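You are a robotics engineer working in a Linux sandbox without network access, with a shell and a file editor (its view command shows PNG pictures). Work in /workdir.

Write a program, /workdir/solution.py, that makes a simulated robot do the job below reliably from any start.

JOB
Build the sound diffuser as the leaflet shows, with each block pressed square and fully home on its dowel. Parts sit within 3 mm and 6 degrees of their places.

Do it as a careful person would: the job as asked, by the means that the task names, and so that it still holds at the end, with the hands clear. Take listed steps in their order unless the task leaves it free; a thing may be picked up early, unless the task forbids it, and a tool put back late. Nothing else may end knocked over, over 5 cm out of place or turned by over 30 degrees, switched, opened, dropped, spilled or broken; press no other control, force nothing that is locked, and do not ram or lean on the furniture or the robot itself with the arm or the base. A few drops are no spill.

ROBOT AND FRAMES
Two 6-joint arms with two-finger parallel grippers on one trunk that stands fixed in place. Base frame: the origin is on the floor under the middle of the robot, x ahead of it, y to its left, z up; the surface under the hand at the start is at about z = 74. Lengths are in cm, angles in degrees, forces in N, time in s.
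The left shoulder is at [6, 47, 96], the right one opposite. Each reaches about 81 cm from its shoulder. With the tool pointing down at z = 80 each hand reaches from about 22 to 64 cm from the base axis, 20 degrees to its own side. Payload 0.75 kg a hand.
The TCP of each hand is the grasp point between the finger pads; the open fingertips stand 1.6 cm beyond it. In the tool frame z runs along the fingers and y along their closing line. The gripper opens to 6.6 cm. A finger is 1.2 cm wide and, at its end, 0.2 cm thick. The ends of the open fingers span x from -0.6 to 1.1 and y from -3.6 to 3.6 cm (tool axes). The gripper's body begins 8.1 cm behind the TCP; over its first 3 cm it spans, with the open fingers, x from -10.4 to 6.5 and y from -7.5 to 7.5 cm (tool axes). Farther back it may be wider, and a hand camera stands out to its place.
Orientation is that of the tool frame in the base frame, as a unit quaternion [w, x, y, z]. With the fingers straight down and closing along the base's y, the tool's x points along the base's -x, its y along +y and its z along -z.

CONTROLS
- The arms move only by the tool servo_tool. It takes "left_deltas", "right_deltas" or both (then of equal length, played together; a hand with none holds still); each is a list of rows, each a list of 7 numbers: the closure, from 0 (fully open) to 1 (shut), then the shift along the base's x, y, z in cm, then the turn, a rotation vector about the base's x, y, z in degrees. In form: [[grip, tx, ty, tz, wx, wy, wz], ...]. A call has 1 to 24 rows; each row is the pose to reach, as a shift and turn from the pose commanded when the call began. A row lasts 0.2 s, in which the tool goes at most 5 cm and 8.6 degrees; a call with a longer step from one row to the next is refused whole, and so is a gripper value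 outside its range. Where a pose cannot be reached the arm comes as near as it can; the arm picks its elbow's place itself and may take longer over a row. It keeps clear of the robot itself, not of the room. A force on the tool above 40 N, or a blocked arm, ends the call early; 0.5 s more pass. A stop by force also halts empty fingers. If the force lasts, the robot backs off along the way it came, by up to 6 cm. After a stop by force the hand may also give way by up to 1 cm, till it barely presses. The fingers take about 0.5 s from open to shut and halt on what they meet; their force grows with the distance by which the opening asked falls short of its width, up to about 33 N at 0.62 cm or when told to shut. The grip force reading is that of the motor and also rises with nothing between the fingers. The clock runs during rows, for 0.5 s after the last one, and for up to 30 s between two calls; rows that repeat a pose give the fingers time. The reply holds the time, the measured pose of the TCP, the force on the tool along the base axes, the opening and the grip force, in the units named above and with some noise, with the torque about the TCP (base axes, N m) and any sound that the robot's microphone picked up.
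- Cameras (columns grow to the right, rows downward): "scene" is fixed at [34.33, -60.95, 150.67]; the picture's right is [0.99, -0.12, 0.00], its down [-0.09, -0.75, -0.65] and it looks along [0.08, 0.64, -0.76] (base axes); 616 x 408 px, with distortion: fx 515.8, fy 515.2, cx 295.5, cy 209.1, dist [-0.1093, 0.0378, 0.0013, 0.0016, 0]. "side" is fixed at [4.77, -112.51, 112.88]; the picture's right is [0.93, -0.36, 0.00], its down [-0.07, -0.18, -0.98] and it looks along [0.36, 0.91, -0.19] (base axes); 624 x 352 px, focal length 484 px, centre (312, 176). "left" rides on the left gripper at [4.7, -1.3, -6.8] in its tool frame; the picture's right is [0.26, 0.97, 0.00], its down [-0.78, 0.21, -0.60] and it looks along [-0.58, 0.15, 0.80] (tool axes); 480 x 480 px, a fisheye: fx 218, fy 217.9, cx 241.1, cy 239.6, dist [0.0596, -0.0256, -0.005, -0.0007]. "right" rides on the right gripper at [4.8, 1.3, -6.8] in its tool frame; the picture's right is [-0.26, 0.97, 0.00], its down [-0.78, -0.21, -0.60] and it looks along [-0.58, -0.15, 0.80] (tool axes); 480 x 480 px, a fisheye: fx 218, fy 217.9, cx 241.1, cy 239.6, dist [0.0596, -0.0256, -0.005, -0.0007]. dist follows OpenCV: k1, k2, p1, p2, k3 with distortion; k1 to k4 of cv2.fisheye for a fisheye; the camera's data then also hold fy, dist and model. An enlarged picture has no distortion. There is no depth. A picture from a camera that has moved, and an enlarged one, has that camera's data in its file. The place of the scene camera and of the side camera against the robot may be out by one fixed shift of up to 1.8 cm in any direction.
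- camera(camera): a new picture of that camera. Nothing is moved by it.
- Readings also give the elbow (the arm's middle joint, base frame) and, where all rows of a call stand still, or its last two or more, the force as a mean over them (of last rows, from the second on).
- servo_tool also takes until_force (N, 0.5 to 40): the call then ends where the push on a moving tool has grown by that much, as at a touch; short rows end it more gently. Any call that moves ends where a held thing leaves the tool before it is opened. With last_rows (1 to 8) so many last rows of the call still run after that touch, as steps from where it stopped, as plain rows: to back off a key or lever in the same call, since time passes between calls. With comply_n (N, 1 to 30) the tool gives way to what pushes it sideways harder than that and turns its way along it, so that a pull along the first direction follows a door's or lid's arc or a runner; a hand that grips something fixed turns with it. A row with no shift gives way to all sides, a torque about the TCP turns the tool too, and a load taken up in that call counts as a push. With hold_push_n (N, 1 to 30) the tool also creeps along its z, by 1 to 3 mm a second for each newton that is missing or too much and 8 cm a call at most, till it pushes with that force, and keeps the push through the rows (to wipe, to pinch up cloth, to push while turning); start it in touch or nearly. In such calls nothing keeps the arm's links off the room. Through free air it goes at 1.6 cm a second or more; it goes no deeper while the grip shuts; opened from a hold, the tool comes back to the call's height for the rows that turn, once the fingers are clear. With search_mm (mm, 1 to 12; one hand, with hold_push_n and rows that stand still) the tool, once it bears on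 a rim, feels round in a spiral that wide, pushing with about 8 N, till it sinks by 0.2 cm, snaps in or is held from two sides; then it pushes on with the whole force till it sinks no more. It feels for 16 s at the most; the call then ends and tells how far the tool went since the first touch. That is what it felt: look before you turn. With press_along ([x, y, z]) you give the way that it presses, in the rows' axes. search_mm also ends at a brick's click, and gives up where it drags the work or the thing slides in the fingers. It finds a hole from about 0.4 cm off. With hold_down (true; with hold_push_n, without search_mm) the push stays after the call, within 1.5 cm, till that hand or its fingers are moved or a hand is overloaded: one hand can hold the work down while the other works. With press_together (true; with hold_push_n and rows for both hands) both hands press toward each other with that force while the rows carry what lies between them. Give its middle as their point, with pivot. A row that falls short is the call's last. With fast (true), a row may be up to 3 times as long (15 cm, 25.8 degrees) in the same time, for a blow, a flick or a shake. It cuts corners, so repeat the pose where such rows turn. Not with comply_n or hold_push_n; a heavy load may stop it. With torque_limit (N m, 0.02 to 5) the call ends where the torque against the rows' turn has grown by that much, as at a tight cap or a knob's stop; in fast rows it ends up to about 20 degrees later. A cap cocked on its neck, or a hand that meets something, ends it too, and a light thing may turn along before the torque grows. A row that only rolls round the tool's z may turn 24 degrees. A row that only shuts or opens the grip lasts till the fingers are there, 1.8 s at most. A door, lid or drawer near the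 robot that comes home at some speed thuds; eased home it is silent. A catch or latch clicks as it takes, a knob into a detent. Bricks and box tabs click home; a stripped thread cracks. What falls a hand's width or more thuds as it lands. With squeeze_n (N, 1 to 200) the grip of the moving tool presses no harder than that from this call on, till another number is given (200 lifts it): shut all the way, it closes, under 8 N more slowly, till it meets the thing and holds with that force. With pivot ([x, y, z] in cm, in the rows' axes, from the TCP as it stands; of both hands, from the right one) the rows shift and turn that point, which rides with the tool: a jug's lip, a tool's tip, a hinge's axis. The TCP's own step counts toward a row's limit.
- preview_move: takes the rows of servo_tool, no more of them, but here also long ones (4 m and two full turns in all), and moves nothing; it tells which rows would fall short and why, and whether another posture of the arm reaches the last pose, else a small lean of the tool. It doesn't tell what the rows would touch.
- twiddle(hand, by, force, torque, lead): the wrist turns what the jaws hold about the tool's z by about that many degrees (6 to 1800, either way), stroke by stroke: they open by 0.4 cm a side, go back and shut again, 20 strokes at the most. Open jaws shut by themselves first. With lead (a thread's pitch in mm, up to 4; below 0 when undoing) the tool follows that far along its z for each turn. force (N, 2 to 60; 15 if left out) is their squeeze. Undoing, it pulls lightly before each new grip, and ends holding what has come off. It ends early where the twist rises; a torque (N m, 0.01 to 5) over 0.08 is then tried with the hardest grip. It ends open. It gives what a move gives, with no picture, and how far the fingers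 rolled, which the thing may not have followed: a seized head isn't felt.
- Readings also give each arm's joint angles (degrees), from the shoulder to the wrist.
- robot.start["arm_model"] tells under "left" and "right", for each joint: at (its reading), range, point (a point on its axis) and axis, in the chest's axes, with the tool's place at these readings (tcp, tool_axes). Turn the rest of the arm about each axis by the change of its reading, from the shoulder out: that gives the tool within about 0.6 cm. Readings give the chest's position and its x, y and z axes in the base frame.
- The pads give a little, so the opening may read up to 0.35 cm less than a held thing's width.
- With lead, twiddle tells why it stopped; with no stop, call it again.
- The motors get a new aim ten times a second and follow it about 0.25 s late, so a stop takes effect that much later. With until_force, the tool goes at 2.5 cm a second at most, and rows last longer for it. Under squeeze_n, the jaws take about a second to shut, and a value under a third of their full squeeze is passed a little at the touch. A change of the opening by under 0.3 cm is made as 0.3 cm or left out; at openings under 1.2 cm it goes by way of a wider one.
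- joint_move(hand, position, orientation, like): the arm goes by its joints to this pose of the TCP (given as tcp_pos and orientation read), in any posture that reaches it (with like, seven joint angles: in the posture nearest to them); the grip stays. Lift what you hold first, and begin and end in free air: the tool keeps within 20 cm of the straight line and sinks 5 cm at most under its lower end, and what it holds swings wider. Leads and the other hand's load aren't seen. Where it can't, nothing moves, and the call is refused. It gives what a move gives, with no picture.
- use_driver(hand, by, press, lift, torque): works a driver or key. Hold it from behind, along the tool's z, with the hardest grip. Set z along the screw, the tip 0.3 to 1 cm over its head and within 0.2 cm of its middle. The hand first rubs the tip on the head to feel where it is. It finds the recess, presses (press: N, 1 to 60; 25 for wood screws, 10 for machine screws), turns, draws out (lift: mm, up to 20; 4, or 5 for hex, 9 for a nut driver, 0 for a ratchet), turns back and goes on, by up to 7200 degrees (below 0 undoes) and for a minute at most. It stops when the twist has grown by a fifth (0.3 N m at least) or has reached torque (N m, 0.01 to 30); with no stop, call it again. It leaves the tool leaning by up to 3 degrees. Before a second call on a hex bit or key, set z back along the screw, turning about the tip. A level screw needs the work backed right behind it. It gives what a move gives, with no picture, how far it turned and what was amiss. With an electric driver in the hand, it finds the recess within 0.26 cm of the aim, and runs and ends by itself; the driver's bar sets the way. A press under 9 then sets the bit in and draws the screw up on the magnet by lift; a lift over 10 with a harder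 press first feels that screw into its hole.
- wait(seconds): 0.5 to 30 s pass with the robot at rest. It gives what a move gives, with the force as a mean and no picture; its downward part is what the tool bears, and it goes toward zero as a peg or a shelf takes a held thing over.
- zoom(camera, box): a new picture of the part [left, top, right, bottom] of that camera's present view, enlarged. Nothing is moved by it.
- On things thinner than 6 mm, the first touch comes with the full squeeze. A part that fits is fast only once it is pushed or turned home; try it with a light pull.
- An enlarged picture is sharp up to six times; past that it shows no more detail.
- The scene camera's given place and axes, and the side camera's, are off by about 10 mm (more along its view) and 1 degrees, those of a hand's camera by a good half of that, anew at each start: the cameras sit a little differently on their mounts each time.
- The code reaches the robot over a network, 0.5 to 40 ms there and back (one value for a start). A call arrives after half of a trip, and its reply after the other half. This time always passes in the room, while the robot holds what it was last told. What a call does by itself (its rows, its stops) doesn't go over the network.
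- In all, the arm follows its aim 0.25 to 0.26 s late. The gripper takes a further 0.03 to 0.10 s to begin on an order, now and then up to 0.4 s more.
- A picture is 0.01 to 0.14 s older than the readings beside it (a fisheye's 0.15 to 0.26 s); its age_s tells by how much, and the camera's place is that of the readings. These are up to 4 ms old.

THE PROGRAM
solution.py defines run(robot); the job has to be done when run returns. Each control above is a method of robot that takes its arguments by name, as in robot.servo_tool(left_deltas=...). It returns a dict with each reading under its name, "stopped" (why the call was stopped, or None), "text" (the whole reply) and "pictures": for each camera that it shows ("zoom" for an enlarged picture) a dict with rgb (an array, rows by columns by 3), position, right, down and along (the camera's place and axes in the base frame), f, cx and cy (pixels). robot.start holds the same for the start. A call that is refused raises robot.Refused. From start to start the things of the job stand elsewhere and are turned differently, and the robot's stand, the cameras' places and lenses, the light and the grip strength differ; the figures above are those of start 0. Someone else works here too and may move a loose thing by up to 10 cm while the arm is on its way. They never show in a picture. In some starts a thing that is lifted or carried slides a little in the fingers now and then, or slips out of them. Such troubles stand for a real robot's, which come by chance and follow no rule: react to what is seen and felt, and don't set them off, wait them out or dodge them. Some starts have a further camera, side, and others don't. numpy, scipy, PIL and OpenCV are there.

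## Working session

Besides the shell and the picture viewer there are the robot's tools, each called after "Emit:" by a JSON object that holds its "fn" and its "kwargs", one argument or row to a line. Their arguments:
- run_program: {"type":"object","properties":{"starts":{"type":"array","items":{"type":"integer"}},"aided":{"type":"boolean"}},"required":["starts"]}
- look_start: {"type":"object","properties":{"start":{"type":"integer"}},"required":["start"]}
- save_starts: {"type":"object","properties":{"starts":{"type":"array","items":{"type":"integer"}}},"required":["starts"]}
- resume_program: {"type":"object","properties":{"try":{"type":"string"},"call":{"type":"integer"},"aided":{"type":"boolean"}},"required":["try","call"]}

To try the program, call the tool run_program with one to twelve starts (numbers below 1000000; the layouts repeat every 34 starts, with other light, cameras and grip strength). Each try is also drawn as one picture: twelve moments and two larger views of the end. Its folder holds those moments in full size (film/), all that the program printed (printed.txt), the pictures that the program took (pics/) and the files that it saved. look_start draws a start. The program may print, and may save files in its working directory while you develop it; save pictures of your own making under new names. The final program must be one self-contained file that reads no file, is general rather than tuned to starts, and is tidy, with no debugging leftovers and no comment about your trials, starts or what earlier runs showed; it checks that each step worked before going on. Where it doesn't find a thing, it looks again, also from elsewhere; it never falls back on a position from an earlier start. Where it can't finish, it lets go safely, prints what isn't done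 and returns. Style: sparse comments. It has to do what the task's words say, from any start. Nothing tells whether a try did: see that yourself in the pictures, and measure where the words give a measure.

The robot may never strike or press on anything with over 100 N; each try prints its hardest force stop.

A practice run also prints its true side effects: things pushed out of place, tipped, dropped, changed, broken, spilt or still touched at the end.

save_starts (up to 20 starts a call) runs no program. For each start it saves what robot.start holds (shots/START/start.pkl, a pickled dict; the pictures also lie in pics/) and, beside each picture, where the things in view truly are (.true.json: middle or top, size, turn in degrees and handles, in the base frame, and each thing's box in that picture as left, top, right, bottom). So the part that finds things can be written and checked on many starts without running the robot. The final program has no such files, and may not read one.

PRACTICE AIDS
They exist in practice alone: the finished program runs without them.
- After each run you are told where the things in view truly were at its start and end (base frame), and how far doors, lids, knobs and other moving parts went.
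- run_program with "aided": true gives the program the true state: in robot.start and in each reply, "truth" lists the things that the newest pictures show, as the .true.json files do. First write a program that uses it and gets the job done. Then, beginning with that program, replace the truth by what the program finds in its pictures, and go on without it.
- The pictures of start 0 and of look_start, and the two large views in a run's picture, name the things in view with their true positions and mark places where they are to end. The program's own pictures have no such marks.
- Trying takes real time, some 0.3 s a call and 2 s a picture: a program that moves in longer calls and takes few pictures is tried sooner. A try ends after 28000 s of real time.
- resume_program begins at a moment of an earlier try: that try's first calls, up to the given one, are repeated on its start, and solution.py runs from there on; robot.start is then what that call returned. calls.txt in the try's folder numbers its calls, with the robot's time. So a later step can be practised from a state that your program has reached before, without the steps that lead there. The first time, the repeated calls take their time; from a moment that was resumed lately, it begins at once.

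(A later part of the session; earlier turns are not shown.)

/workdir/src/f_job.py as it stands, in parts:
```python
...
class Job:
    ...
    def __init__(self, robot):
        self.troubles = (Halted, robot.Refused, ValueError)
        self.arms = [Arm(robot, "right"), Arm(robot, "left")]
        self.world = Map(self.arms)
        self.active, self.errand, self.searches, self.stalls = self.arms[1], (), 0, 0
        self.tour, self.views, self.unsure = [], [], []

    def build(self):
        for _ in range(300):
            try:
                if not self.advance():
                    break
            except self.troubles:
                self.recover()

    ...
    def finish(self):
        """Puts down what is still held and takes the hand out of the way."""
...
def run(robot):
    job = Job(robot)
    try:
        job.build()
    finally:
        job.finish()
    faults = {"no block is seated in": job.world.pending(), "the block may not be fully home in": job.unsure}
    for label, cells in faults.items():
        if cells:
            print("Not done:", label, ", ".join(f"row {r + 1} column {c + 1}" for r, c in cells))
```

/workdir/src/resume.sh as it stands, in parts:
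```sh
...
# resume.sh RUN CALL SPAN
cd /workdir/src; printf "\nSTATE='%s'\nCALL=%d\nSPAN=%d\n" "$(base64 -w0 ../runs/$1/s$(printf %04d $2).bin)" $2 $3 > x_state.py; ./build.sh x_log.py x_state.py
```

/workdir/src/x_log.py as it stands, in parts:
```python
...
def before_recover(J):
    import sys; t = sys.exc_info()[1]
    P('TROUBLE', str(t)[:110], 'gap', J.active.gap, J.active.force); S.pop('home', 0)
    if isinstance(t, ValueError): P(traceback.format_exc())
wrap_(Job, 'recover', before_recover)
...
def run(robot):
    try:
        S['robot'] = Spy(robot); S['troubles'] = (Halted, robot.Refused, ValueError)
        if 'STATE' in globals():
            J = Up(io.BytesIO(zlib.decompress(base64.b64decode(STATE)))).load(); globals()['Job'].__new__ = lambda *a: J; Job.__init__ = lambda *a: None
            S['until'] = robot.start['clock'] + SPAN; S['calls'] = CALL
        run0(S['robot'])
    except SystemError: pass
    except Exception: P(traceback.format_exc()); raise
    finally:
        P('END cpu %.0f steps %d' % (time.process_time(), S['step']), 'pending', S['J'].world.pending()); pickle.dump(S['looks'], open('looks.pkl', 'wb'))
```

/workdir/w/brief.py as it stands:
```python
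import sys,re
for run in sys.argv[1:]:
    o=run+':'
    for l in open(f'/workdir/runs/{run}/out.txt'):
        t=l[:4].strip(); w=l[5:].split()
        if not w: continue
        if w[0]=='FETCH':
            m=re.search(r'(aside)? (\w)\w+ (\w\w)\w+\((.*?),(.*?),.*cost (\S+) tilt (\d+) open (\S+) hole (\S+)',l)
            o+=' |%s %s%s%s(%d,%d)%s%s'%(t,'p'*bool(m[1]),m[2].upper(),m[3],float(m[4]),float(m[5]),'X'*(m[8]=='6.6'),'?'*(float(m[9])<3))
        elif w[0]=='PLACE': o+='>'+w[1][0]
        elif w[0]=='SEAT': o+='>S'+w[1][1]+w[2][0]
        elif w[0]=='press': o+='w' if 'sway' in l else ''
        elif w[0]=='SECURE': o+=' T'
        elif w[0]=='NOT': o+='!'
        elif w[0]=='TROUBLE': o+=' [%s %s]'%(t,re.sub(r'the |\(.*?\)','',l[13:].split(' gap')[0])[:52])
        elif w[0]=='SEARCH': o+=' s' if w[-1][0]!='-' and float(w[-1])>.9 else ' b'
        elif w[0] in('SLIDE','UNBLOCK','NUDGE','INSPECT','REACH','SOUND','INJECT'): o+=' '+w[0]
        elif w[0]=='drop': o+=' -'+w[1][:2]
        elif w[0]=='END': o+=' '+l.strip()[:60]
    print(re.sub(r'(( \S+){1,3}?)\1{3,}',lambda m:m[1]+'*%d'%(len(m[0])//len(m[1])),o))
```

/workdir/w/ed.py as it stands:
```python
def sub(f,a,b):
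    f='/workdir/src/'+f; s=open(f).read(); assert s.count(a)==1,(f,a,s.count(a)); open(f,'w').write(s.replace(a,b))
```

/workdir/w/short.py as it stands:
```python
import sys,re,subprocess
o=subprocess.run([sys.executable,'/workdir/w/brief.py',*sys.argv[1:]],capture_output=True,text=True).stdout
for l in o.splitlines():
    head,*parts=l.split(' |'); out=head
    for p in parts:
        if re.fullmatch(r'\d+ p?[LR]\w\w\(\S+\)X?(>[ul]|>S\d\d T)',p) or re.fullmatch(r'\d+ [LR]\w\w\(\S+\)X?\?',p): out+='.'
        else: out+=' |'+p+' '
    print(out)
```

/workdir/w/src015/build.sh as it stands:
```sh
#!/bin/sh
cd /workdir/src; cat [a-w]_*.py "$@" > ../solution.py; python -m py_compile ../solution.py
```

Emit:
{"fn": "run_program", "kwargs": {
  "starts": [3081,3082,3079,3080,3092,3074],
  "aided": false
}}

```text
start 3081: the program ran to its end; ended at 1458 s after 939 calls; force stops 0; side effects: none; picture: runs/028_start3081/film.png
truly, at the start (base frame, cm): diffuser board middle [58.2, 4.1, 75.7], turned -81.0 degrees; cream block middle [42.9, -26.9, 75.5], turned -17.0 degrees; cream block middle [35.3, -7.3, 75.5], turned -148.0 degrees; cream block middle [35.9, 3.0, 75.5], turned 59.0 degrees; cream block middle [65.3, 30.1, 75.5], turned 39.0 degrees; teal block middle [40.6, 11.0, 76.0], turned -177.0 degrees; teal block middle [34.9, 33.5, 76.0], turned 168.0 degrees; teal block middle [35.9, 21.0, 76.0], turned -111.0 degrees; orange block middle [53.6, 27.2, 76.0], turned 72.0 degrees; orange block middle [51.3, -26.6, 76.0], turned -96.0 degrees; orange block middle [44.1, 23.8, 76.0], turned 47.0 degrees; orange block middle [62.8, 20.5, 78.5], turned -69.0 degrees; brown block middle [46.8, -12.5, 76.0], turned -159.0 degrees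; brown block middle [40.1, -20.5, 76.0], turned 157.0 degrees; brown block middle [61.3, -18.0, 76.0], turned 118.0 degrees; green plug middle [43.1, 35.5, 74.6], turned -90.0 degrees
truly, at the end (base frame, cm): diffuser board middle [42.2, -18.4, 75.7], turned -86.0 degrees; cream block middle [48.9, -24.1, 77.5], turned -176.0 degrees; cream block middle [40.4, -20.6, 77.5], turned -175.0 degrees; cream block middle [44.2, -16.1, 77.5], turned -86.0 degrees; cream block middle [35.6, -12.6, 77.5], turned 4.0 degrees; teal block middle [44.5, -20.3, 79.0], turned 95.0 degrees; teal block middle [36.5, -25.0, 79.0], turned -86.0 degrees; teal block middle [39.8, -12.3, 79.0], turned 95.0 degrees; orange block middle [35.9, -16.7, 80.5], turned 94.0 degrees; orange block middle [40.7, -24.7, 80.5], turned -175.0 degrees; orange block middle [43.9, -12.0, 80.5], turned 95.0 degrees; orange block middle [48.6, -20.0, 80.5], turned -175.0 degrees; brown block middle [40.1, -16.4, 82.0], turned -85.0 degrees; brown block middle [48.3, -15.8, 82.0], turned 4.0 degrees; brown block middle [44.8, -24.4, 82.0], turned -176.0 degrees; blue plug middle [43.1, 44.0, 74.6], turned -90.0 degrees

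start 3082: the program ran to its end; ended at 1514 s after 964 calls; force stops 0; side effects: none; picture: runs/028_start3082/film.png
truly, at the start (base frame, cm): diffuser board middle [56.7, 4.2, 75.7], turned -94.0 degrees; cream block middle [34.8, -15.6, 75.5], turned -13.0 degrees; cream block middle [37.5, 9.5, 75.5], turned 135.0 degrees; cream block middle [36.0, 24.7, 75.5], turned -114.0 degrees; cream block middle [38.6, 16.9, 75.5], turned -118.0 degrees; teal block middle [41.5, -10.8, 76.0], turned -82.0 degrees; teal block middle [61.9, 28.3, 76.0], turned 135.0 degrees; teal block middle [49.8, 20.1, 76.0], turned -174.0 degrees; orange block middle [45.5, 30.2, 76.0], turned 98.0 degrees; orange block middle [45.1, -17.2, 76.0], turned -180.0 degrees; orange block middle [36.8, 35.5, 76.0], turned 37.0 degrees; orange block middle [64.0, 18.3, 78.5], turned -79.0 degrees; brown block middle [62.3, -20.6, 76.0], turned -28.0 degrees; brown block middle [60.6, -10.9, 76.0], turned -10.0 degrees; brown block middle [36.5, -1.5, 76.0], turned -86.0 degrees; green plug middle [43.1, 35.5, 74.6], turned -90.0 degrees
truly, at the end (base frame, cm): diffuser board middle [41.5, -11.3, 75.7], turned -91.0 degrees; cream block middle [35.4, -5.0, 77.5], turned -91.0 degrees; cream block middle [39.4, -13.4, 77.5], turned -2.0 degrees; cream block middle [43.6, -9.3, 77.5], turned -1.0 degrees; cream block middle [47.6, -17.7, 77.5], turned 88.0 degrees; teal block middle [43.5, -13.5, 79.0], turned -2.0 degrees; teal block middle [35.1, -17.4, 79.0], turned -1.0 degrees; teal block middle [39.6, -5.1, 79.0], turned 89.0 degrees; orange block middle [43.7, -5.2, 80.5], turned -1.0 degrees; orange block middle [39.3, -17.5, 80.5], turned 179.0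 degrees; orange block middle [47.7, -13.6, 80.5], turned -1.0 degrees; orange block middle [35.3, -9.1, 80.5], turned 179.0 degrees; brown block middle [43.4, -17.6, 82.0], turned 179.0 degrees; brown block middle [47.8, -9.4, 82.0], turned 178.0 degrees; brown block middle [39.5, -9.2, 82.0], turned -92.0 degrees; blue plug middle [43.1, 44.0, 74.6], turned -90.0 degrees

start 3079: the program ran to its end; ended at 1346 s after 884 calls; force stops 2, the hardest at 40 N; side effects: none; picture: runs/028_start3079/film.png
truly, at the start (base frame, cm): diffuser board middle [48.7, 2.8, 75.7], turned -92.0 degrees; cream block middle [38.4, -24.0, 75.5], turned 86.0 degrees; cream block middle [33.6, -16.1, 75.5], turned -3.0 degrees; cream block middle [57.5, 18.7, 75.5], turned -29.0 degrees; cream block middle [31.6, 36.2, 75.5], turned -82.0 degrees; teal block middle [63.5, -7.9, 76.0], turned -19.0 degrees; teal block middle [60.7, 27.2, 76.0], turned -169.0 degrees; teal block middle [33.4, 10.4, 76.0], turned 19.0 degrees; orange block middle [48.3, 17.7, 76.0], turned 161.0 degrees; orange block middle [55.5, -24.8, 76.0], turned 1.0 degrees; orange block middle [35.4, 20.2, 76.0], turned -175.0 degrees; orange block middle [32.2, -4.0, 76.0], turned -83.0 degrees; brown block middle [57.6, -16.3, 76.0], turned -15.0 degrees; brown block middle [31.0, -28.7, 76.0], turned -88.0 degrees; brown block middle [46.0, -19.9, 76.0], turned -103.0 degrees; green plug middle [38.1, 30.5, 74.6], turned -90.0 degrees
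truly, at the end (base frame, cm): diffuser board middle [37.9, 5.0, 75.7], turned -79.0 degrees; cream block middle [36.3, 2.5, 77.5], turned 101.0 degrees; cream block middle [45.2, 0.1, 77.5], turned 12.0 degrees; cream block middle [39.5, 7.4, 77.5], turned 11.0 degrees; cream block middle [30.6, 9.9, 77.5], turned 101.0 degrees; teal block middle [34.7, 10.7, 79.0], turned -169.0 degrees; teal block middle [33.0, -2.3, 79.0], turned 102.0 degrees; teal block middle [40.4, 3.4, 79.0], turned -168.0 degrees; orange block middle [38.7, 11.5, 80.5], turned -169.0 degrees; orange block middle [31.4, 5.8, 80.5], turned 11.0 degrees; orange block middle [44.4, 4.2, 80.5], turned 101.0 degrees; orange block middle [37.1, -1.5, 80.5], turned 11.0 degrees; brown block middle [43.6, 8.2, 82.0], turned 12.0 degrees; brown block middle [35.5, 6.6, 82.0], turned -169.0 degrees; brown block middle [41.2, -0.7, 82.0], turned -169.0 degrees; blue plug middle [38.1, 43.0, 74.6], turned -90.0 degrees

start 3080: the program ran to its end; ended at 1515 s after 977 calls; force stops 1, the hardest at 40 N; side effects: none; picture: runs/028_start3080/film.png
truly, at the start (base frame, cm): diffuser board middle [53.9, 3.5, 75.7], turned -90.0 degrees; cream block middle [50.5, -26.2, 75.5], turned 98.0 degrees; cream block middle [39.4, 4.2, 75.5], turned -11.0 degrees; cream block middle [56.9, 25.8, 75.5], turned -14.0 degrees; cream block middle [68.5, 26.2, 75.5], turned -173.0 degrees; teal block middle [50.8, -18.2, 76.0], turned -81.0 degrees; teal block middle [38.2, 12.0, 76.0], turned 104.0 degrees; teal block middle [50.0, 22.9, 76.0], turned -107.0 degrees; orange block middle [40.6, 28.8, 76.0], turned 134.0 degrees; orange block middle [38.7, -15.1, 76.0], turned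 64.0 degrees; orange block middle [49.6, 31.3, 76.0], turned -18.0 degrees; orange block middle [41.0, 21.9, 76.0], turned 151.0 degrees; brown block middle [38.1, -26.3, 76.0], turned -19.0 degrees; brown block middle [69.6, 12.9, 76.0], turned -86.0 degrees; brown block middle [66.7, -14.4, 76.0], turned -134.0 degrees; green plug middle [42.5, 38.3, 74.6], turned -99.0 degrees
truly, at the end (base frame, cm): diffuser board middle [41.3, -12.5, 75.7], turned -90.0 degrees; cream block middle [39.3, -14.6, 77.5], turned -90.0 degrees; cream block middle [43.4, -10.4, 77.5], turned 91.0 degrees; cream block middle [35.1, -6.3, 77.5], turned -89.0 degrees; cream block middle [47.6, -18.7, 77.5], turned 0.0 degrees; teal block middle [39.2, -6.3, 79.0], turned -179.0 degrees; teal block middle [43.4, -14.5, 79.0], turned -179.0 degrees; teal block middle [35.1, -18.7, 79.0], turned 1.0 degrees; orange block middle [39.3, -18.7, 80.5], turned 0.0 degrees; orange block middle [47.6, -14.5, 80.5], turned -179.0 degrees; orange block middle [43.4, -6.2, 80.5], turned 90.0 degrees; orange block middle [35.1, -10.4, 80.5], turned 0.0 degrees; brown block middle [47.5, -10.4, 82.0], turned -89.0 degrees; brown block middle [39.2, -10.4, 82.0], turned 0.0 degrees; brown block middle [43.4, -18.7, 82.0], turned 0.0 degrees; green plug middle [42.5, 38.3, 74.6], turned -99.0 degrees

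start 3092: the program ran to its end; ended at 1623 s after 1034 calls; force stops 0; side effects: none; picture: runs/028_start3092/film.png
truly, at the start (base frame, cm): diffuser board middle [53.9, -1.5, 75.7], turned -90.0 degrees; cream block middle [35.7, -27.4, 75.5], turned -176.0 degrees; cream block middle [35.7, -20.1, 75.5], turned -133.0 degrees; cream block middle [51.0, 13.0, 75.5], turned 29.0 degrees; cream block middle [35.8, 5.3, 75.5], turned 85.0 degrees; teal block middle [43.2, -16.0, 76.0], turned 98.0 degrees; teal block middle [44.1, 16.8, 77.0], turned -83.0 degrees; teal block middle [57.5, 23.1, 76.0], turned -15.0 degrees; orange block middle [67.9, 21.9, 76.0], turned -80.0 degrees; orange block middle [37.0, -8.0, 76.0], turned -11.0 degrees; orange block middle [47.2, 23.8, 76.0], turned 14.0 degrees; orange block middle [63.8, 13.1, 76.0], turned -2.0 degrees; brown block middle [52.1, -16.2, 76.0], turned -16.0 degrees; brown block middle [65.3, -24.4, 76.0], turned 27.0 degrees; brown block middle [49.1, -25.1, 76.0], turned 27.0 degrees; green plug middle [43.1, 30.5, 74.6], turned -90.0 degrees
truly, at the end (base frame, cm): diffuser board middle [49.0, -28.4, 75.7], turned -79.0 degrees; cream block middle [47.4, -30.8, 77.5], turned -78.0 degrees; cream block middle [50.7, -26.0, 77.5], turned -169.0 degrees; cream block middle [41.8, -23.5, 77.5], turned 101.0 degrees; cream block middle [56.4, -33.3, 77.5], turned -78.0 degrees; teal block middle [44.2, -35.7, 79.0], turned 102.0 degrees; teal block middle [45.8, -22.7, 79.0], turned -79.0 degrees; teal block middle [51.5, -30.1, 79.0], turned -80.0 degrees; orange block middle [42.6, -27.6, 80.5], turned -79.0 degrees; orange block middle [49.9, -21.9, 80.5], turned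 -79.0 degrees; orange block middle [55.6, -29.3, 80.5], turned 101.0 degrees; orange block middle [48.2, -34.9, 80.5], turned 12.0 degrees; brown block middle [52.3, -34.1, 82.0], turned -169.0 degrees; brown block middle [46.6, -26.8, 82.0], turned -169.0 degrees; brown block middle [54.8, -25.2, 82.0], turned -168.0 degrees; blue plug middle [43.1, 43.0, 74.6], turned -90.0 degrees

start 3074: the program ran to its end; ended at 1673 s after 1069 calls; force stops 0; side effects: none; picture: runs/028_start3074/film.png
truly, at the start (base frame, cm): diffuser board middle [56.6, -5.1, 75.7], turned 89.0 degrees; cream block middle [46.3, -21.1, 75.5], turned -5.0 degrees; cream block middle [55.9, -27.8, 75.5], turned -24.0 degrees; cream block middle [58.7, 20.8, 75.5], turned -45.0 degrees; cream block middle [34.6, -7.4, 75.5], turned -23.0 degrees; teal block middle [53.6, -20.4, 76.0], turned -161.0 degrees; teal block middle [37.0, 13.8, 76.0], turned -157.0 degrees; teal block middle [59.3, 9.2, 76.0], turned 138.0 degrees; orange block middle [68.8, 13.9, 76.0], turned 81.0 degrees; orange block middle [37.3, -30.4, 76.0], turned 170.0 degrees; orange block middle [51.6, 11.2, 76.0], turned 21.0 degrees; orange block middle [42.6, -6.6, 76.0], turned 60.0 degrees; brown block middle [36.7, -17.9, 76.0], turned -22.0 degrees; brown block middle [65.3, -20.6, 76.0], turned -4.0 degrees; brown block middle [40.8, -0.1, 76.0], turned -154.0 degrees; green plug middle [43.0, 25.5, 74.6], turned -90.0 degrees
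truly, at the end (base frame, cm): diffuser board middle [50.7, -25.2, 75.7], turned 94.0 degrees; cream block middle [48.7, -27.4, 77.5], turned -176.0 degrees; cream block middle [44.1, -19.3, 77.5], turned 94.0 degrees; cream block middle [57.3, -31.0, 77.5], turned -176.0 degrees; cream block middle [52.6, -23.0, 77.5], turned -177.0 degrees; teal block middle [53.1, -31.2, 79.0], turned 93.0 degrees; teal block middle [48.5, -23.2, 79.0], turned -87.0 degrees; teal block middle [56.5, -18.6, 79.0], turned -176.0 degrees; orange block middle [52.3, -18.8, 80.5], turned 3.0 degrees; orange block middle [49.0, -31.5, 80.5], turned -87.0 degrees; orange block middle [57.0, -26.8, 80.5], turned -177.0 degrees; orange block middle [44.3, -23.5, 80.5], turned -176.0 degrees; brown block middle [44.6, -27.6, 82.0], turned 94.0 degrees; brown block middle [52.9, -27.1, 82.0], turned -176.0 degrees; brown block middle [48.2, -19.1, 82.0], turned 93.0 degrees; blue plug middle [43.0, 38.0, 74.6], turned -90.0 degrees
```

```bash
cd /workdir/w; python short.py $(cd ../runs; ls -d 028_*); cd ../runs; cat 028_*/printed.txt; grep -h "passed its limit" 028_*/out.txt | cut -c1-160
```

```text
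028_start3074:. |103 pRte(53,-20)>l>l .. |194 pRbr(36,-17)>l>l  |219 pLbr(40,0)?>l . |284 pRbr(65,-20)>l [300 stopped in row 8 : held thing left tool; commanded p] -br s  |308 pRbr(65,-23)?>u SLIDE b b ...... |615 Rte(41,-7)>S12 [638 stopped in row 6 : held thing left tool; commanded p] -te s . |669 Rte(47,-8)>S12w T ............. |1145 Ror(51,-7)>S31 [1163 stopped in row 9 : held thing left tool; commanded p] -or s ..... |1382 Rbr(49,-6)>S01 [1400 block or board has shifted]>S01 T ..... |1602 Rbr(49,-7)>S21 T INSPECT 1673 END cpu 104 steps 121 pending [] 
028_start3079: s |76 pLte(33,10)?>l  |97 pRor(32,-3)?>l SLIDE [150 stopped in row 7 : held thing left tool; commanded p] b SLIDE [170 stopped in row 8 : held thing left tool; commanded p] b SLIDE b b ............. |710 Lor(35,20)>u -or ............. |1264 Lbr(36,-8)>S01w T INSPECT 1346 END cpu 90 steps 94 pending [] 
028_start3080:. |105 pRor(38,-15)>l>l  |137 pRte(50,-18) -cr>l  |157 pRte(37,12)>l SLIDE [204 stopped in row 10 : held thing left tool; commanded ] b  |211 pRbr(38,-26)>l SLIDE b b . |315 Rcr(59,-24)>S11 -te T ...... |632 Lte(50,23) -or>l .... |835 Lor(49,31) -or>u  |866 Ror(41,3)>S10w T ................ |1432 Rbr(46,-29)>S21 T INSPECT 1515 END cpu 110 steps 105 pending [] 
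028_start3081: |72 pRbr(40,-20)?>l . |127 pRor(51,-26) -br>l s .. |213 pRcr(43,-27)>l SLIDE [264 stopped in row 17 : held thing left tool; commanded ] b SLIDE b b ..... |514 Rcr(42,0)>S03w T .... |754 Rte(41,3)>S33w T ..... |1033 Ror(43,0)>S10w -or T ....... |1384 Rbr(45,-35)>S01 T INSPECT 1458 END cpu 90 steps 97 pending [] 
028_start3082:.. |136 pRor(45,-17)?  |140 pRor(43,-8)? -or>l . |189 pLcr(34,-15)>u>u SLIDE [254 stopped in row 9 : held thing left tool; commanded p] b SLIDE b -or b ..... |500 Rcr(36,6)>S03w T ... |730 Rte(56,-30)>u [746 stopped in row 7 : held thing left tool; commanded p] -te s s ..... |808 Rte(39,-52)>S12 [839 block or board has shifted]>S12 T .. |1007 Lor(36,35) -or>u -or ......... |1440 Rbr(48,-28)>S13 T INSPECT 1514 END cpu 95 steps 103 pending [] 
028_start3092:... |150 pRbr(65,-24)X>l SLIDE b SLIDE [201 stopped in row 4 : held thing left tool; commanded p] b SLIDE b b . |275 Rcr(35,-27)>S22w T  |328 Rcr(35,5)>S03w T . |416 Rcr(38,0) -te>S30w T  |473 Lte(44,18)? -te . |509 Rte(42,0)>S20 [532 stopped in row 7 : held thing left tool; commanded p] -te s .. |612 Rte(46,-3)>S33w T . |705 Rte(42,3)>S12ww [758 block or board has shifted]>S12www [787 block or board has shifted]>u [795 block met something on its way down]>u>S12www T  |848 Lor(47,24)>u>u .. |969 Ror(48,-11)>S10w T .. |1088 Ror(45,-13)>S23w T ... |1276 Rbr(40,-51)>u>u ..... |1501 Lbr(43,1)>u>u  |1544 Rbr(48,-8)>S21 T INSPECT 1622 END cpu 109 steps 113 pending [] 
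 325       bear True 6.0 [-7.2 -8.9  0.4] stopped in row 18 (right hand): the force on the tool passed its limit at 40 N (the readin miss [-0.05  0.05  0.05]
1097       bear True 9.4 [-3.  -4.9  1.5] stopped in row 17 (right hand): the force on the tool passed its limit at 40 N (the readin miss [ 0.02 -0.02  0.18]
1270       bear True 12.7 [-4.7 -4.7 -1.9] stopped in row 14 (right hand): the force on the tool passed its limit at 40 N (the readin miss [0.   0.11 0.09]
```

View /workdir/runs/028_start3074/film.png

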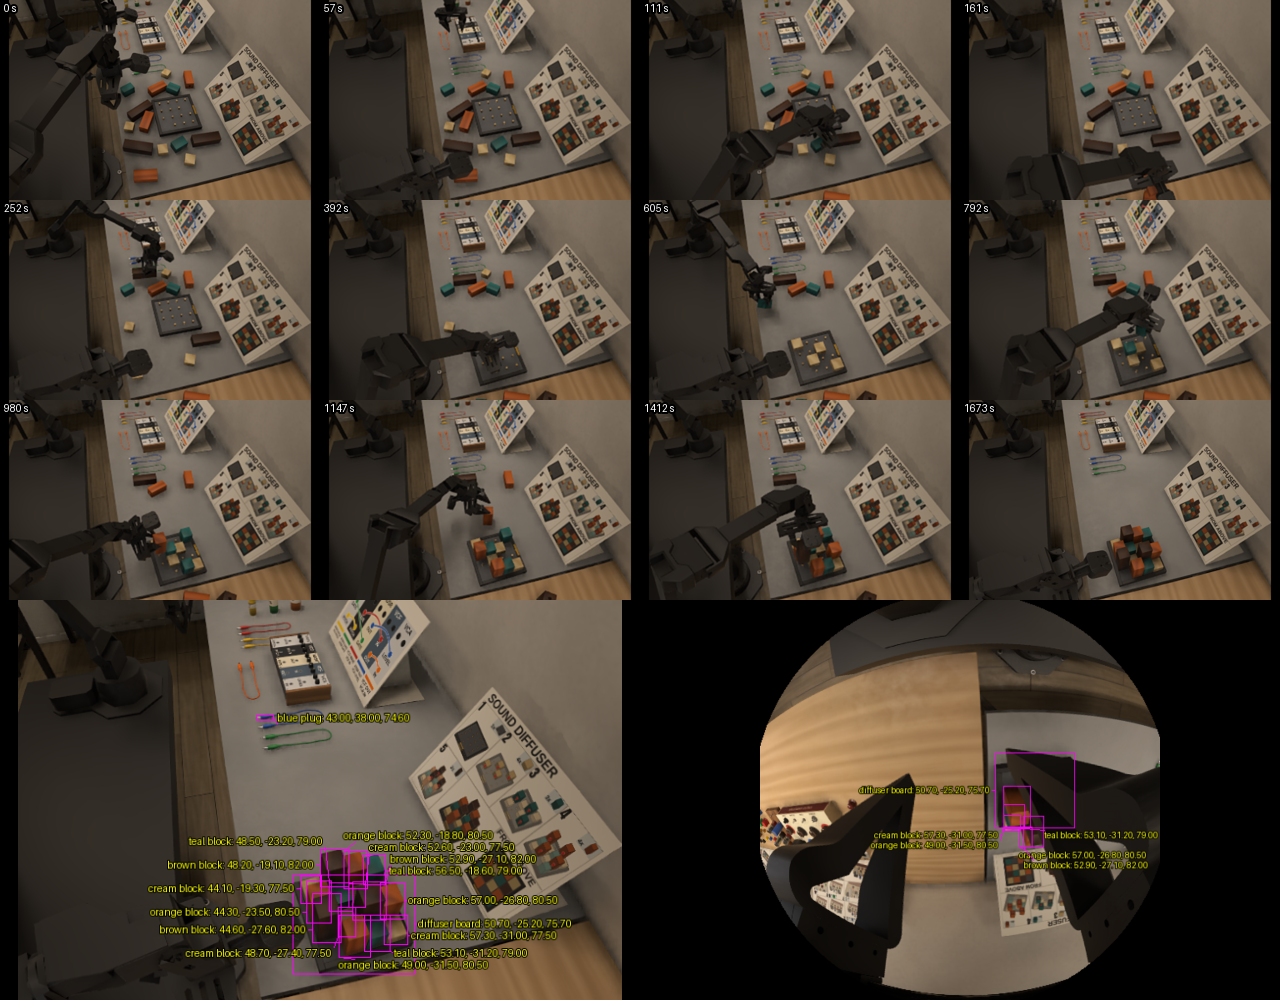

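```bash
cd /workdir/runs; awk '$1>=495 && $1<=850' 028_start3092/out.txt | cut -c1-210 | sed -n '1,30p;75,175p'
```

```text
 495       line miss [0.02 0.03 0.13]
 497       gap 3.89
 498    v090 c323 l n14 sup 0.94/108 slack 0.07/0.17 load 1.00 [0. 0. 0.]
 498 PLACE up [42.47  0.97] 0 tilt 15
 503    v091 c325 l n14 sup 0.96/102 slack 0.06/0.09 load 1.00 [-0.01  0.   -0.13]
 505       line miss [ 0.05 -0.03  0.12]
 509    v092 c329 l n14 sup 0.98/209 slack 0.04/0.06
 509 FETCH  right teal(42.5,0.9,77.0) cost 0.4 tilt 15 open 5.0 hole 8.0 q [ 49.  52.  59.  13.  56. -38.]
 522    v093 c334 r n14 sup 0.98/178 slack 0.07/0.09
 524    v094 c336 r n14 sup 0.99/192 slack 0.06/0.06
 526       line miss [-0.1   0.08  0.02]
 527       gap 3.89
 529    v095 c340 r n14 sup 0.92/104 slack 0.05/0.11 load 0.99 [0. 0. 0.]
 529 SEAT (2, 0) teal right tilt 15 q [ 32.  27. 102.  -6.  37.  25.]
 532 TROUBLE stopped in row 7 (right hand): the held thing left the tool; the commanded pose is now the measured one gap 0.0 [-0.9 -0.7  0.3]
 532    drop teal(45.8,-5.8,82.8)
 534    v096 c344 r n14 sup 0.99/205 slack 0.06/0.11 +teal(44.2,-2.3,77.0)
 534 SEARCH 0 [4, 2, 4, 3] board 2.5
 538    v097 c348 r n14 sup 0.96/317 slack 0.06/0.10
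 538 FETCH  right teal(44.2,-2.3,77.0) cost 0.3 tilt 15 open 5.0 hole 6.4 q [ 45.  49.  65.  13.  54. -41.]
 541    v098 c350 r n14 sup 0.99/196 slack 0.04/0.04
 543    v099 c352 r n14 sup 0.99/218 slack 0.05/0.07
 545       line miss [-0.14 -0.08 -0.22]
 546       gap 3.89
 548    v100 c356 r n14 sup 0.95/121 slack 0.02/0.05 load 0.99 [0. 0. 0.]
 548 SEAT (2, 0) teal right tilt 15 q [ 32.  27. 102.  -5.  36.  25.]
 553    v101 c358 r n14 sup 0.90/564 slack 0.04/0.13 load 0.97 [0.09 0.21 1.92] err [-0.01  0.13  4.87 -1.69  0.26 -0.05]
 555       line miss [0.08 0.08 0.03] at [-0.14  0.24  3.63]
 555    v102 c360 r n14 sup 0.93/566 slack 0.06/0.13 load 0.97 [ 0.01 -0.    0.06] err [-0.11  0.23  3.61 -0.3   0.16 -0.34]
 558       line miss [-0.04 -0.01  0.07] at [-0.08  0.13  2.22]
 658 SECURE teal(45.2,-35.5,79.0) [-0.01 -0.09  0.02 -0.04 -0.04  0.21]
 661    v121 c432 r n14 sup 0.91/579 slack 0.11/0.34
 664       line miss [ 0.09 -0.04  0.07]
 668       bear True 6.9 [-3.3 -1.7  1.8] stopped in row 18 (right hand): the force on the tool changed by as much as was asked; the miss [ 0.09 -0.04  0.08]
 670    v122 c437 r n14 sup 0.92/686 slack 0.08/0.19
 670    fixed [ 0.01 -0.04 -0.02 -0.08  0.06  0.44]
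 670 FETCH  left teal(57.8,23.4,76.0) cost 3.1 tilt 0 open 5.0 hole 8.0 q [-25.  57.  54.   1.  68. -10.]
 684    v123 c443 l n14 sup 0.97/200 slack 0.08/0.08
 685    v124 c445 l n14 sup 0.93/222 slack 0.08/0.04
 688       line miss [-0.04 -0.1   0.  ]
 689       gap 3.89
 690    v125 c449 l n14 sup 0.80/79 slack 0.09/0.11 load 0.91 [0. 0. 0.]
 690 PLACE lying [42.1   3.38] 0 tilt 0
 700    v126 c452 l n14 sup 0.90/21 slack 0.06/0.11 load 0.92 [-0.    0.01  0.15]
 702       line miss [0.13 0.06 0.14]
 705    v127 c456 l n14 sup 0.95/134 slack 0.05/0.11
 705 FETCH  right teal(42.2,3.4,76.0) cost 1.9 tilt 45 open 5.0 hole 8.0 q [ 64.  50.  82. -65.  33. -81.]
 725    v128 c463 r n14 sup 0.96/196 slack 0.17/0.14
 727    v129 c465 r n14 sup 0.98/196 slack 0.15/0.04
 729       line miss [-0.06  0.06 -0.05]
 731       gap 3.89
 732    v130 c469 r n15 sup 0.95/115 slack 0.09/0.21 load 1.00 [0. 0. 0.] +cream(28.2,-3.8,75.5)
 732 SEAT (1, 2) teal right tilt 45 q [   2.   45.   81.   51.   71. -124.]
 741    v131 c472 r n15 sup 0.88/561 slack 0.09/0.21 load 0.91 [-0.    0.01  0.01] err [-0.02  0.22  5.01  0.51 -0.31  0.83]
 743       line miss [-0.07 -0.11 -0.24] at [0.26 0.07 3.36]
 743    v132 c474 r n14 sup 0.87/501 slack 0.07/0.17 load 0.88 [-0.01  0.    0.01] err [ 0.26  0.06  3.36 -0.21 -0.17  0.16]
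 747       line miss [0.06 0.16 0.66] at [0.01 0.27 2.82]
 752       press 6 sway F [-2.9  2.1  9.3] miss [-0.17  0.39 -0.25] at [-0.27  0.08  2.57]
 756       press 11 sway F [ 7.1 -0.2 11.4] miss [-0.26 -0.1  -1.03] at [ 0.21 -0.15  1.53]
 758       line miss [-0.08 -0.01 -0.24] at [ 0.01 -0.08  1.85]
 758    v133 c481 r n14 sup 0.84/482 slack 0.06/0.17 load 0.83 [ 0.16 -0.61 -3.07] err [ 0.57 -0.07  2.19  0.25  2.81  1.1 ]
 758 TROUBLE the block or the board has shifted gap 3.89 [ 8.9  0.2 -4.8]
 759    v134 c483 r n14 sup 0.85/530 slack 0.04/0.10 load 0.75 [-0.01 -0.    0.09]
 759 SEAT (1, 2) teal right tilt 42 q [   4.   43.   83.   49.   68. -121.]
 762    v135 c485 r n14 sup 0.85/520 slack 0.06/0.08 load 0.75 [-0.   -0.    0.01] err [ 0.01 -0.08  4.99  0.07 -0.15  0.1 ]
 763       line miss [-0.2   0.08 -0.13] at [ 0.04 -0.03  3.47]
 763    v136 c487 r n14 sup 0.87/482 slack 0.03/0.09 load 0.80 [ 0.   -0.01  0.27] err [ 0.07 -0.05  3.46 -0.23 -0.28  0.07]
 766       line miss [0.09 0.17 0.57] at [0.01 0.26 2.72]
 771       press 6 sway F [6.8 1.1 6.9] miss [-0.24  0.04 -0.93] at [ 0.06 -0.09  1.79]
 772       line miss [-0.04 -0.04 -0.22] at [ 0.03 -0.07  1.88]
 772    v137 c492 r n14 sup 0.83/485 slack 0.02/0.14 load 0.79 [ 0.05 -0.25 -1.13] err [ 0.24 -0.05  2.02 -1.12  1.23 -0.37]
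 777       line miss [0.07 0.15 1.16] at [-0.15  0.12  1.81]
 782       press 6 sway F [-3.8 -2.2 12.7] miss [ 0.09  0.18 -0.01] at [-0.17  0.13  1.8 ]
 786       press 11 sway F [ 3.9  0.  18.8] miss [ 0.04  0.14 -0.04] at [-0.14  0.07  1.76]
 787       line miss [0.08 0.05 0.06] at [-0.03  0.1   2.16]
 787    v138 c499 r n14 sup 0.84/476 slack 0.02/0.09 load 0.79 [-0.04 -0.16 -0.65] err [ 0.04  0.1   2.31  0.71  0.56 -0.24]
 787 TROUBLE the block or the board has shifted gap 3.89 [ 1.4  0.9 -6.4]
 789    v139 c501 r n15 sup 0.87/527 slack 0.03/0.08 load 0.68 [-0.    0.01 -0.19] +cream(28.0,-26.3,76.0)
 789 PLACE up [51.7  -9.08] 0 tilt 40
 793    v140 c503 r n15 sup 0.91/83 slack 0.06/0.11 load 0.78 [ 0.01 -0.   -0.29]
 795       line miss [0.23 0.13 0.92]
 795 TROUBLE the block met something on its way down gap 3.89 [ 4.8  0.1 12.4]
 796    v141 c506 r n15 sup 0.92/84 slack 0.05/0.10 load 0.80 [-0.02 -0.03  0.1 ]
 796 PLACE up [48.21 -4.91] 0 tilt 40
 799    v142 c508 r n15 sup 0.85/49 slack 0.02/0.04 load 0.80 [0.14 0.49 2.83]
 799 SEAT (1, 2) teal right tilt 43 q [   3.   43.   84.   51.   67. -123.]
 803    v143 c510 r n15 sup 0.90/505 slack 0.05/0.10 load 0.78 [0.08 0.33 2.43] err [-0.27 -0.17  4.59  0.77 -2.5  -0.66]
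 805       line miss [-0.02  0.07 -0.09] at [0.09 0.16 3.51]
 805    v144 c512 r n15 sup 0.86/487 slack 0.01/0.10 load 0.76 [ 0.   0.  -0.2] err [ 0.1   0.14  3.48  0.39  0.12 -0.06]
 810       line miss [0.05 0.13 0.58] at [0.03 0.24 2.73]
 814       press 6 sway F [ 5.4 -0.2  6.9] miss [-0.31 -0.24 -0.99] at [ 0.34 -0.23  1.74]
 816       line miss [-0.04 -0.   -0.06] at [ 0.   -0.04  2.04]
 816    v145 c518 r n15 sup 0.82/472 slack 0.09/0.23 load 0.78 [ 0.04 -0.22 -1.04] err [ 0.16  0.09  2.18 -0.39  0.94  0.77]
 819       line miss [0.04 0.08 1.03] at [-0.1   0.08  1.68]
 823       press 6 sway F [-2.9 -1.6 12.8] miss [ 0.12  0.13 -0.03] at [-0.11  0.14  1.65]
 828       press 11 sway F [-0.9 -0.8  6.5] miss [-0.23 -0.48 -1.47] at [ 0.46 -0.35  0.19]
 829       line miss [ 0.01 -0.37  0.03] at [ 0.38 -0.09  0.13]
 829    v146 c524 r n15 sup 0.78/498 slack 0.12/0.21 load 0.94 [-0.44  0.33  1.41] err [-0.19  0.01  0.19  0.1  -1.83 -0.74]
 831       press 14  F [-10.4   0.7  18.6] miss [ 0.    0.15 -0.13] at [-0.15  0.03  0.06]
 832       press 2  F [-0.5 -3.  11.3] miss [0.01 0.   0.02] at [-0.15  0.04  0.08]
 835    v147 c529 r n15 sup 0.88/664 slack 0.09/0.12
 835 SECURE teal(52.3,-29.8,79.1) [-0.09 -0.01  0.1   0.11 -0.05 -1.25]
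 839    v148 c532 r n14 sup 0.88/644 slack 0.05/0.07 cream(28.0,-26.4,76.0)0.2
 841       line miss [-0.1   0.2  -0.06]
 845       bear True 9.0 [3.  1.1 3.5] stopped in row 17 (right hand): the force on the tool changed by as much as was asked; the miss [-0.11  0.19 -0.15]
 848    v149 c537 r n14 sup 0.93/684 slack 0.04/0.11
 848    fixed [-0.02  0.01  0.1   0.12 -0.05 -1.32]
 848 FETCH  left orange(47.3,24.2,76.0) cost 2.2 tilt 30 open 5.0 hole 8.0 q [-22.  56.  61. -16.  87. -32.]
```

```bash
cd /workdir/w; python - <<'E'
from ed import sub
sub('f_job.py', "self.troubles = (Halted, robot.Refused, ValueError)", "self.troubles = (Halted, robot.Refused, ValueError, LookupError)")
sub('f_job.py', '''        job.build()
    finally:
        job.finish()
''', '''        job.build()
    except Exception as error:
        print("Stopped by", repr(error))
    job.finish()
''')
sub('x_log.py', "S['troubles'] = (Halted, robot.Refused, ValueError)", "S['troubles'] = (Halted, robot.Refused, ValueError, LookupError)")
sub('x_log.py', "if isinstance(t, ValueError):", "if isinstance(t, (ValueError, LookupError)):")
E
cd ../src; ./build.sh x_log.py; tail -15 f_job.py; python -c "print([ (s, s%34) for s in (5100,5137,5174,5211,5248,5285,5322,5359,5396,5433,5470,5507)])"
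```

```text
    options = np.concatenate([pose @ SPINS, pose @ frame(rx(180)) @ SPINS])
    return options[np.trace(options, axis1=1, axis2=2).argmax()]


def run(robot):
    job = Job(robot)
    try:
        job.build()
    except Exception as error:
        print("Stopped by", repr(error))
    job.finish()
    faults = {"no block is seated in": job.world.pending(), "the block may not be fully home in": job.unsure}
    for label, cells in faults.items():
        if cells:
            print("Not done:", label, ", ".join(f"row {r + 1} column {c + 1}" for r, c in cells))
[(5100, 0), (5137, 3), (5174, 6), (5211, 9), (5248, 12), (5285, 15), (5322, 18), (5359, 21), (5396, 24), (5433, 27), (5470, 30), (5507, 33)]
```

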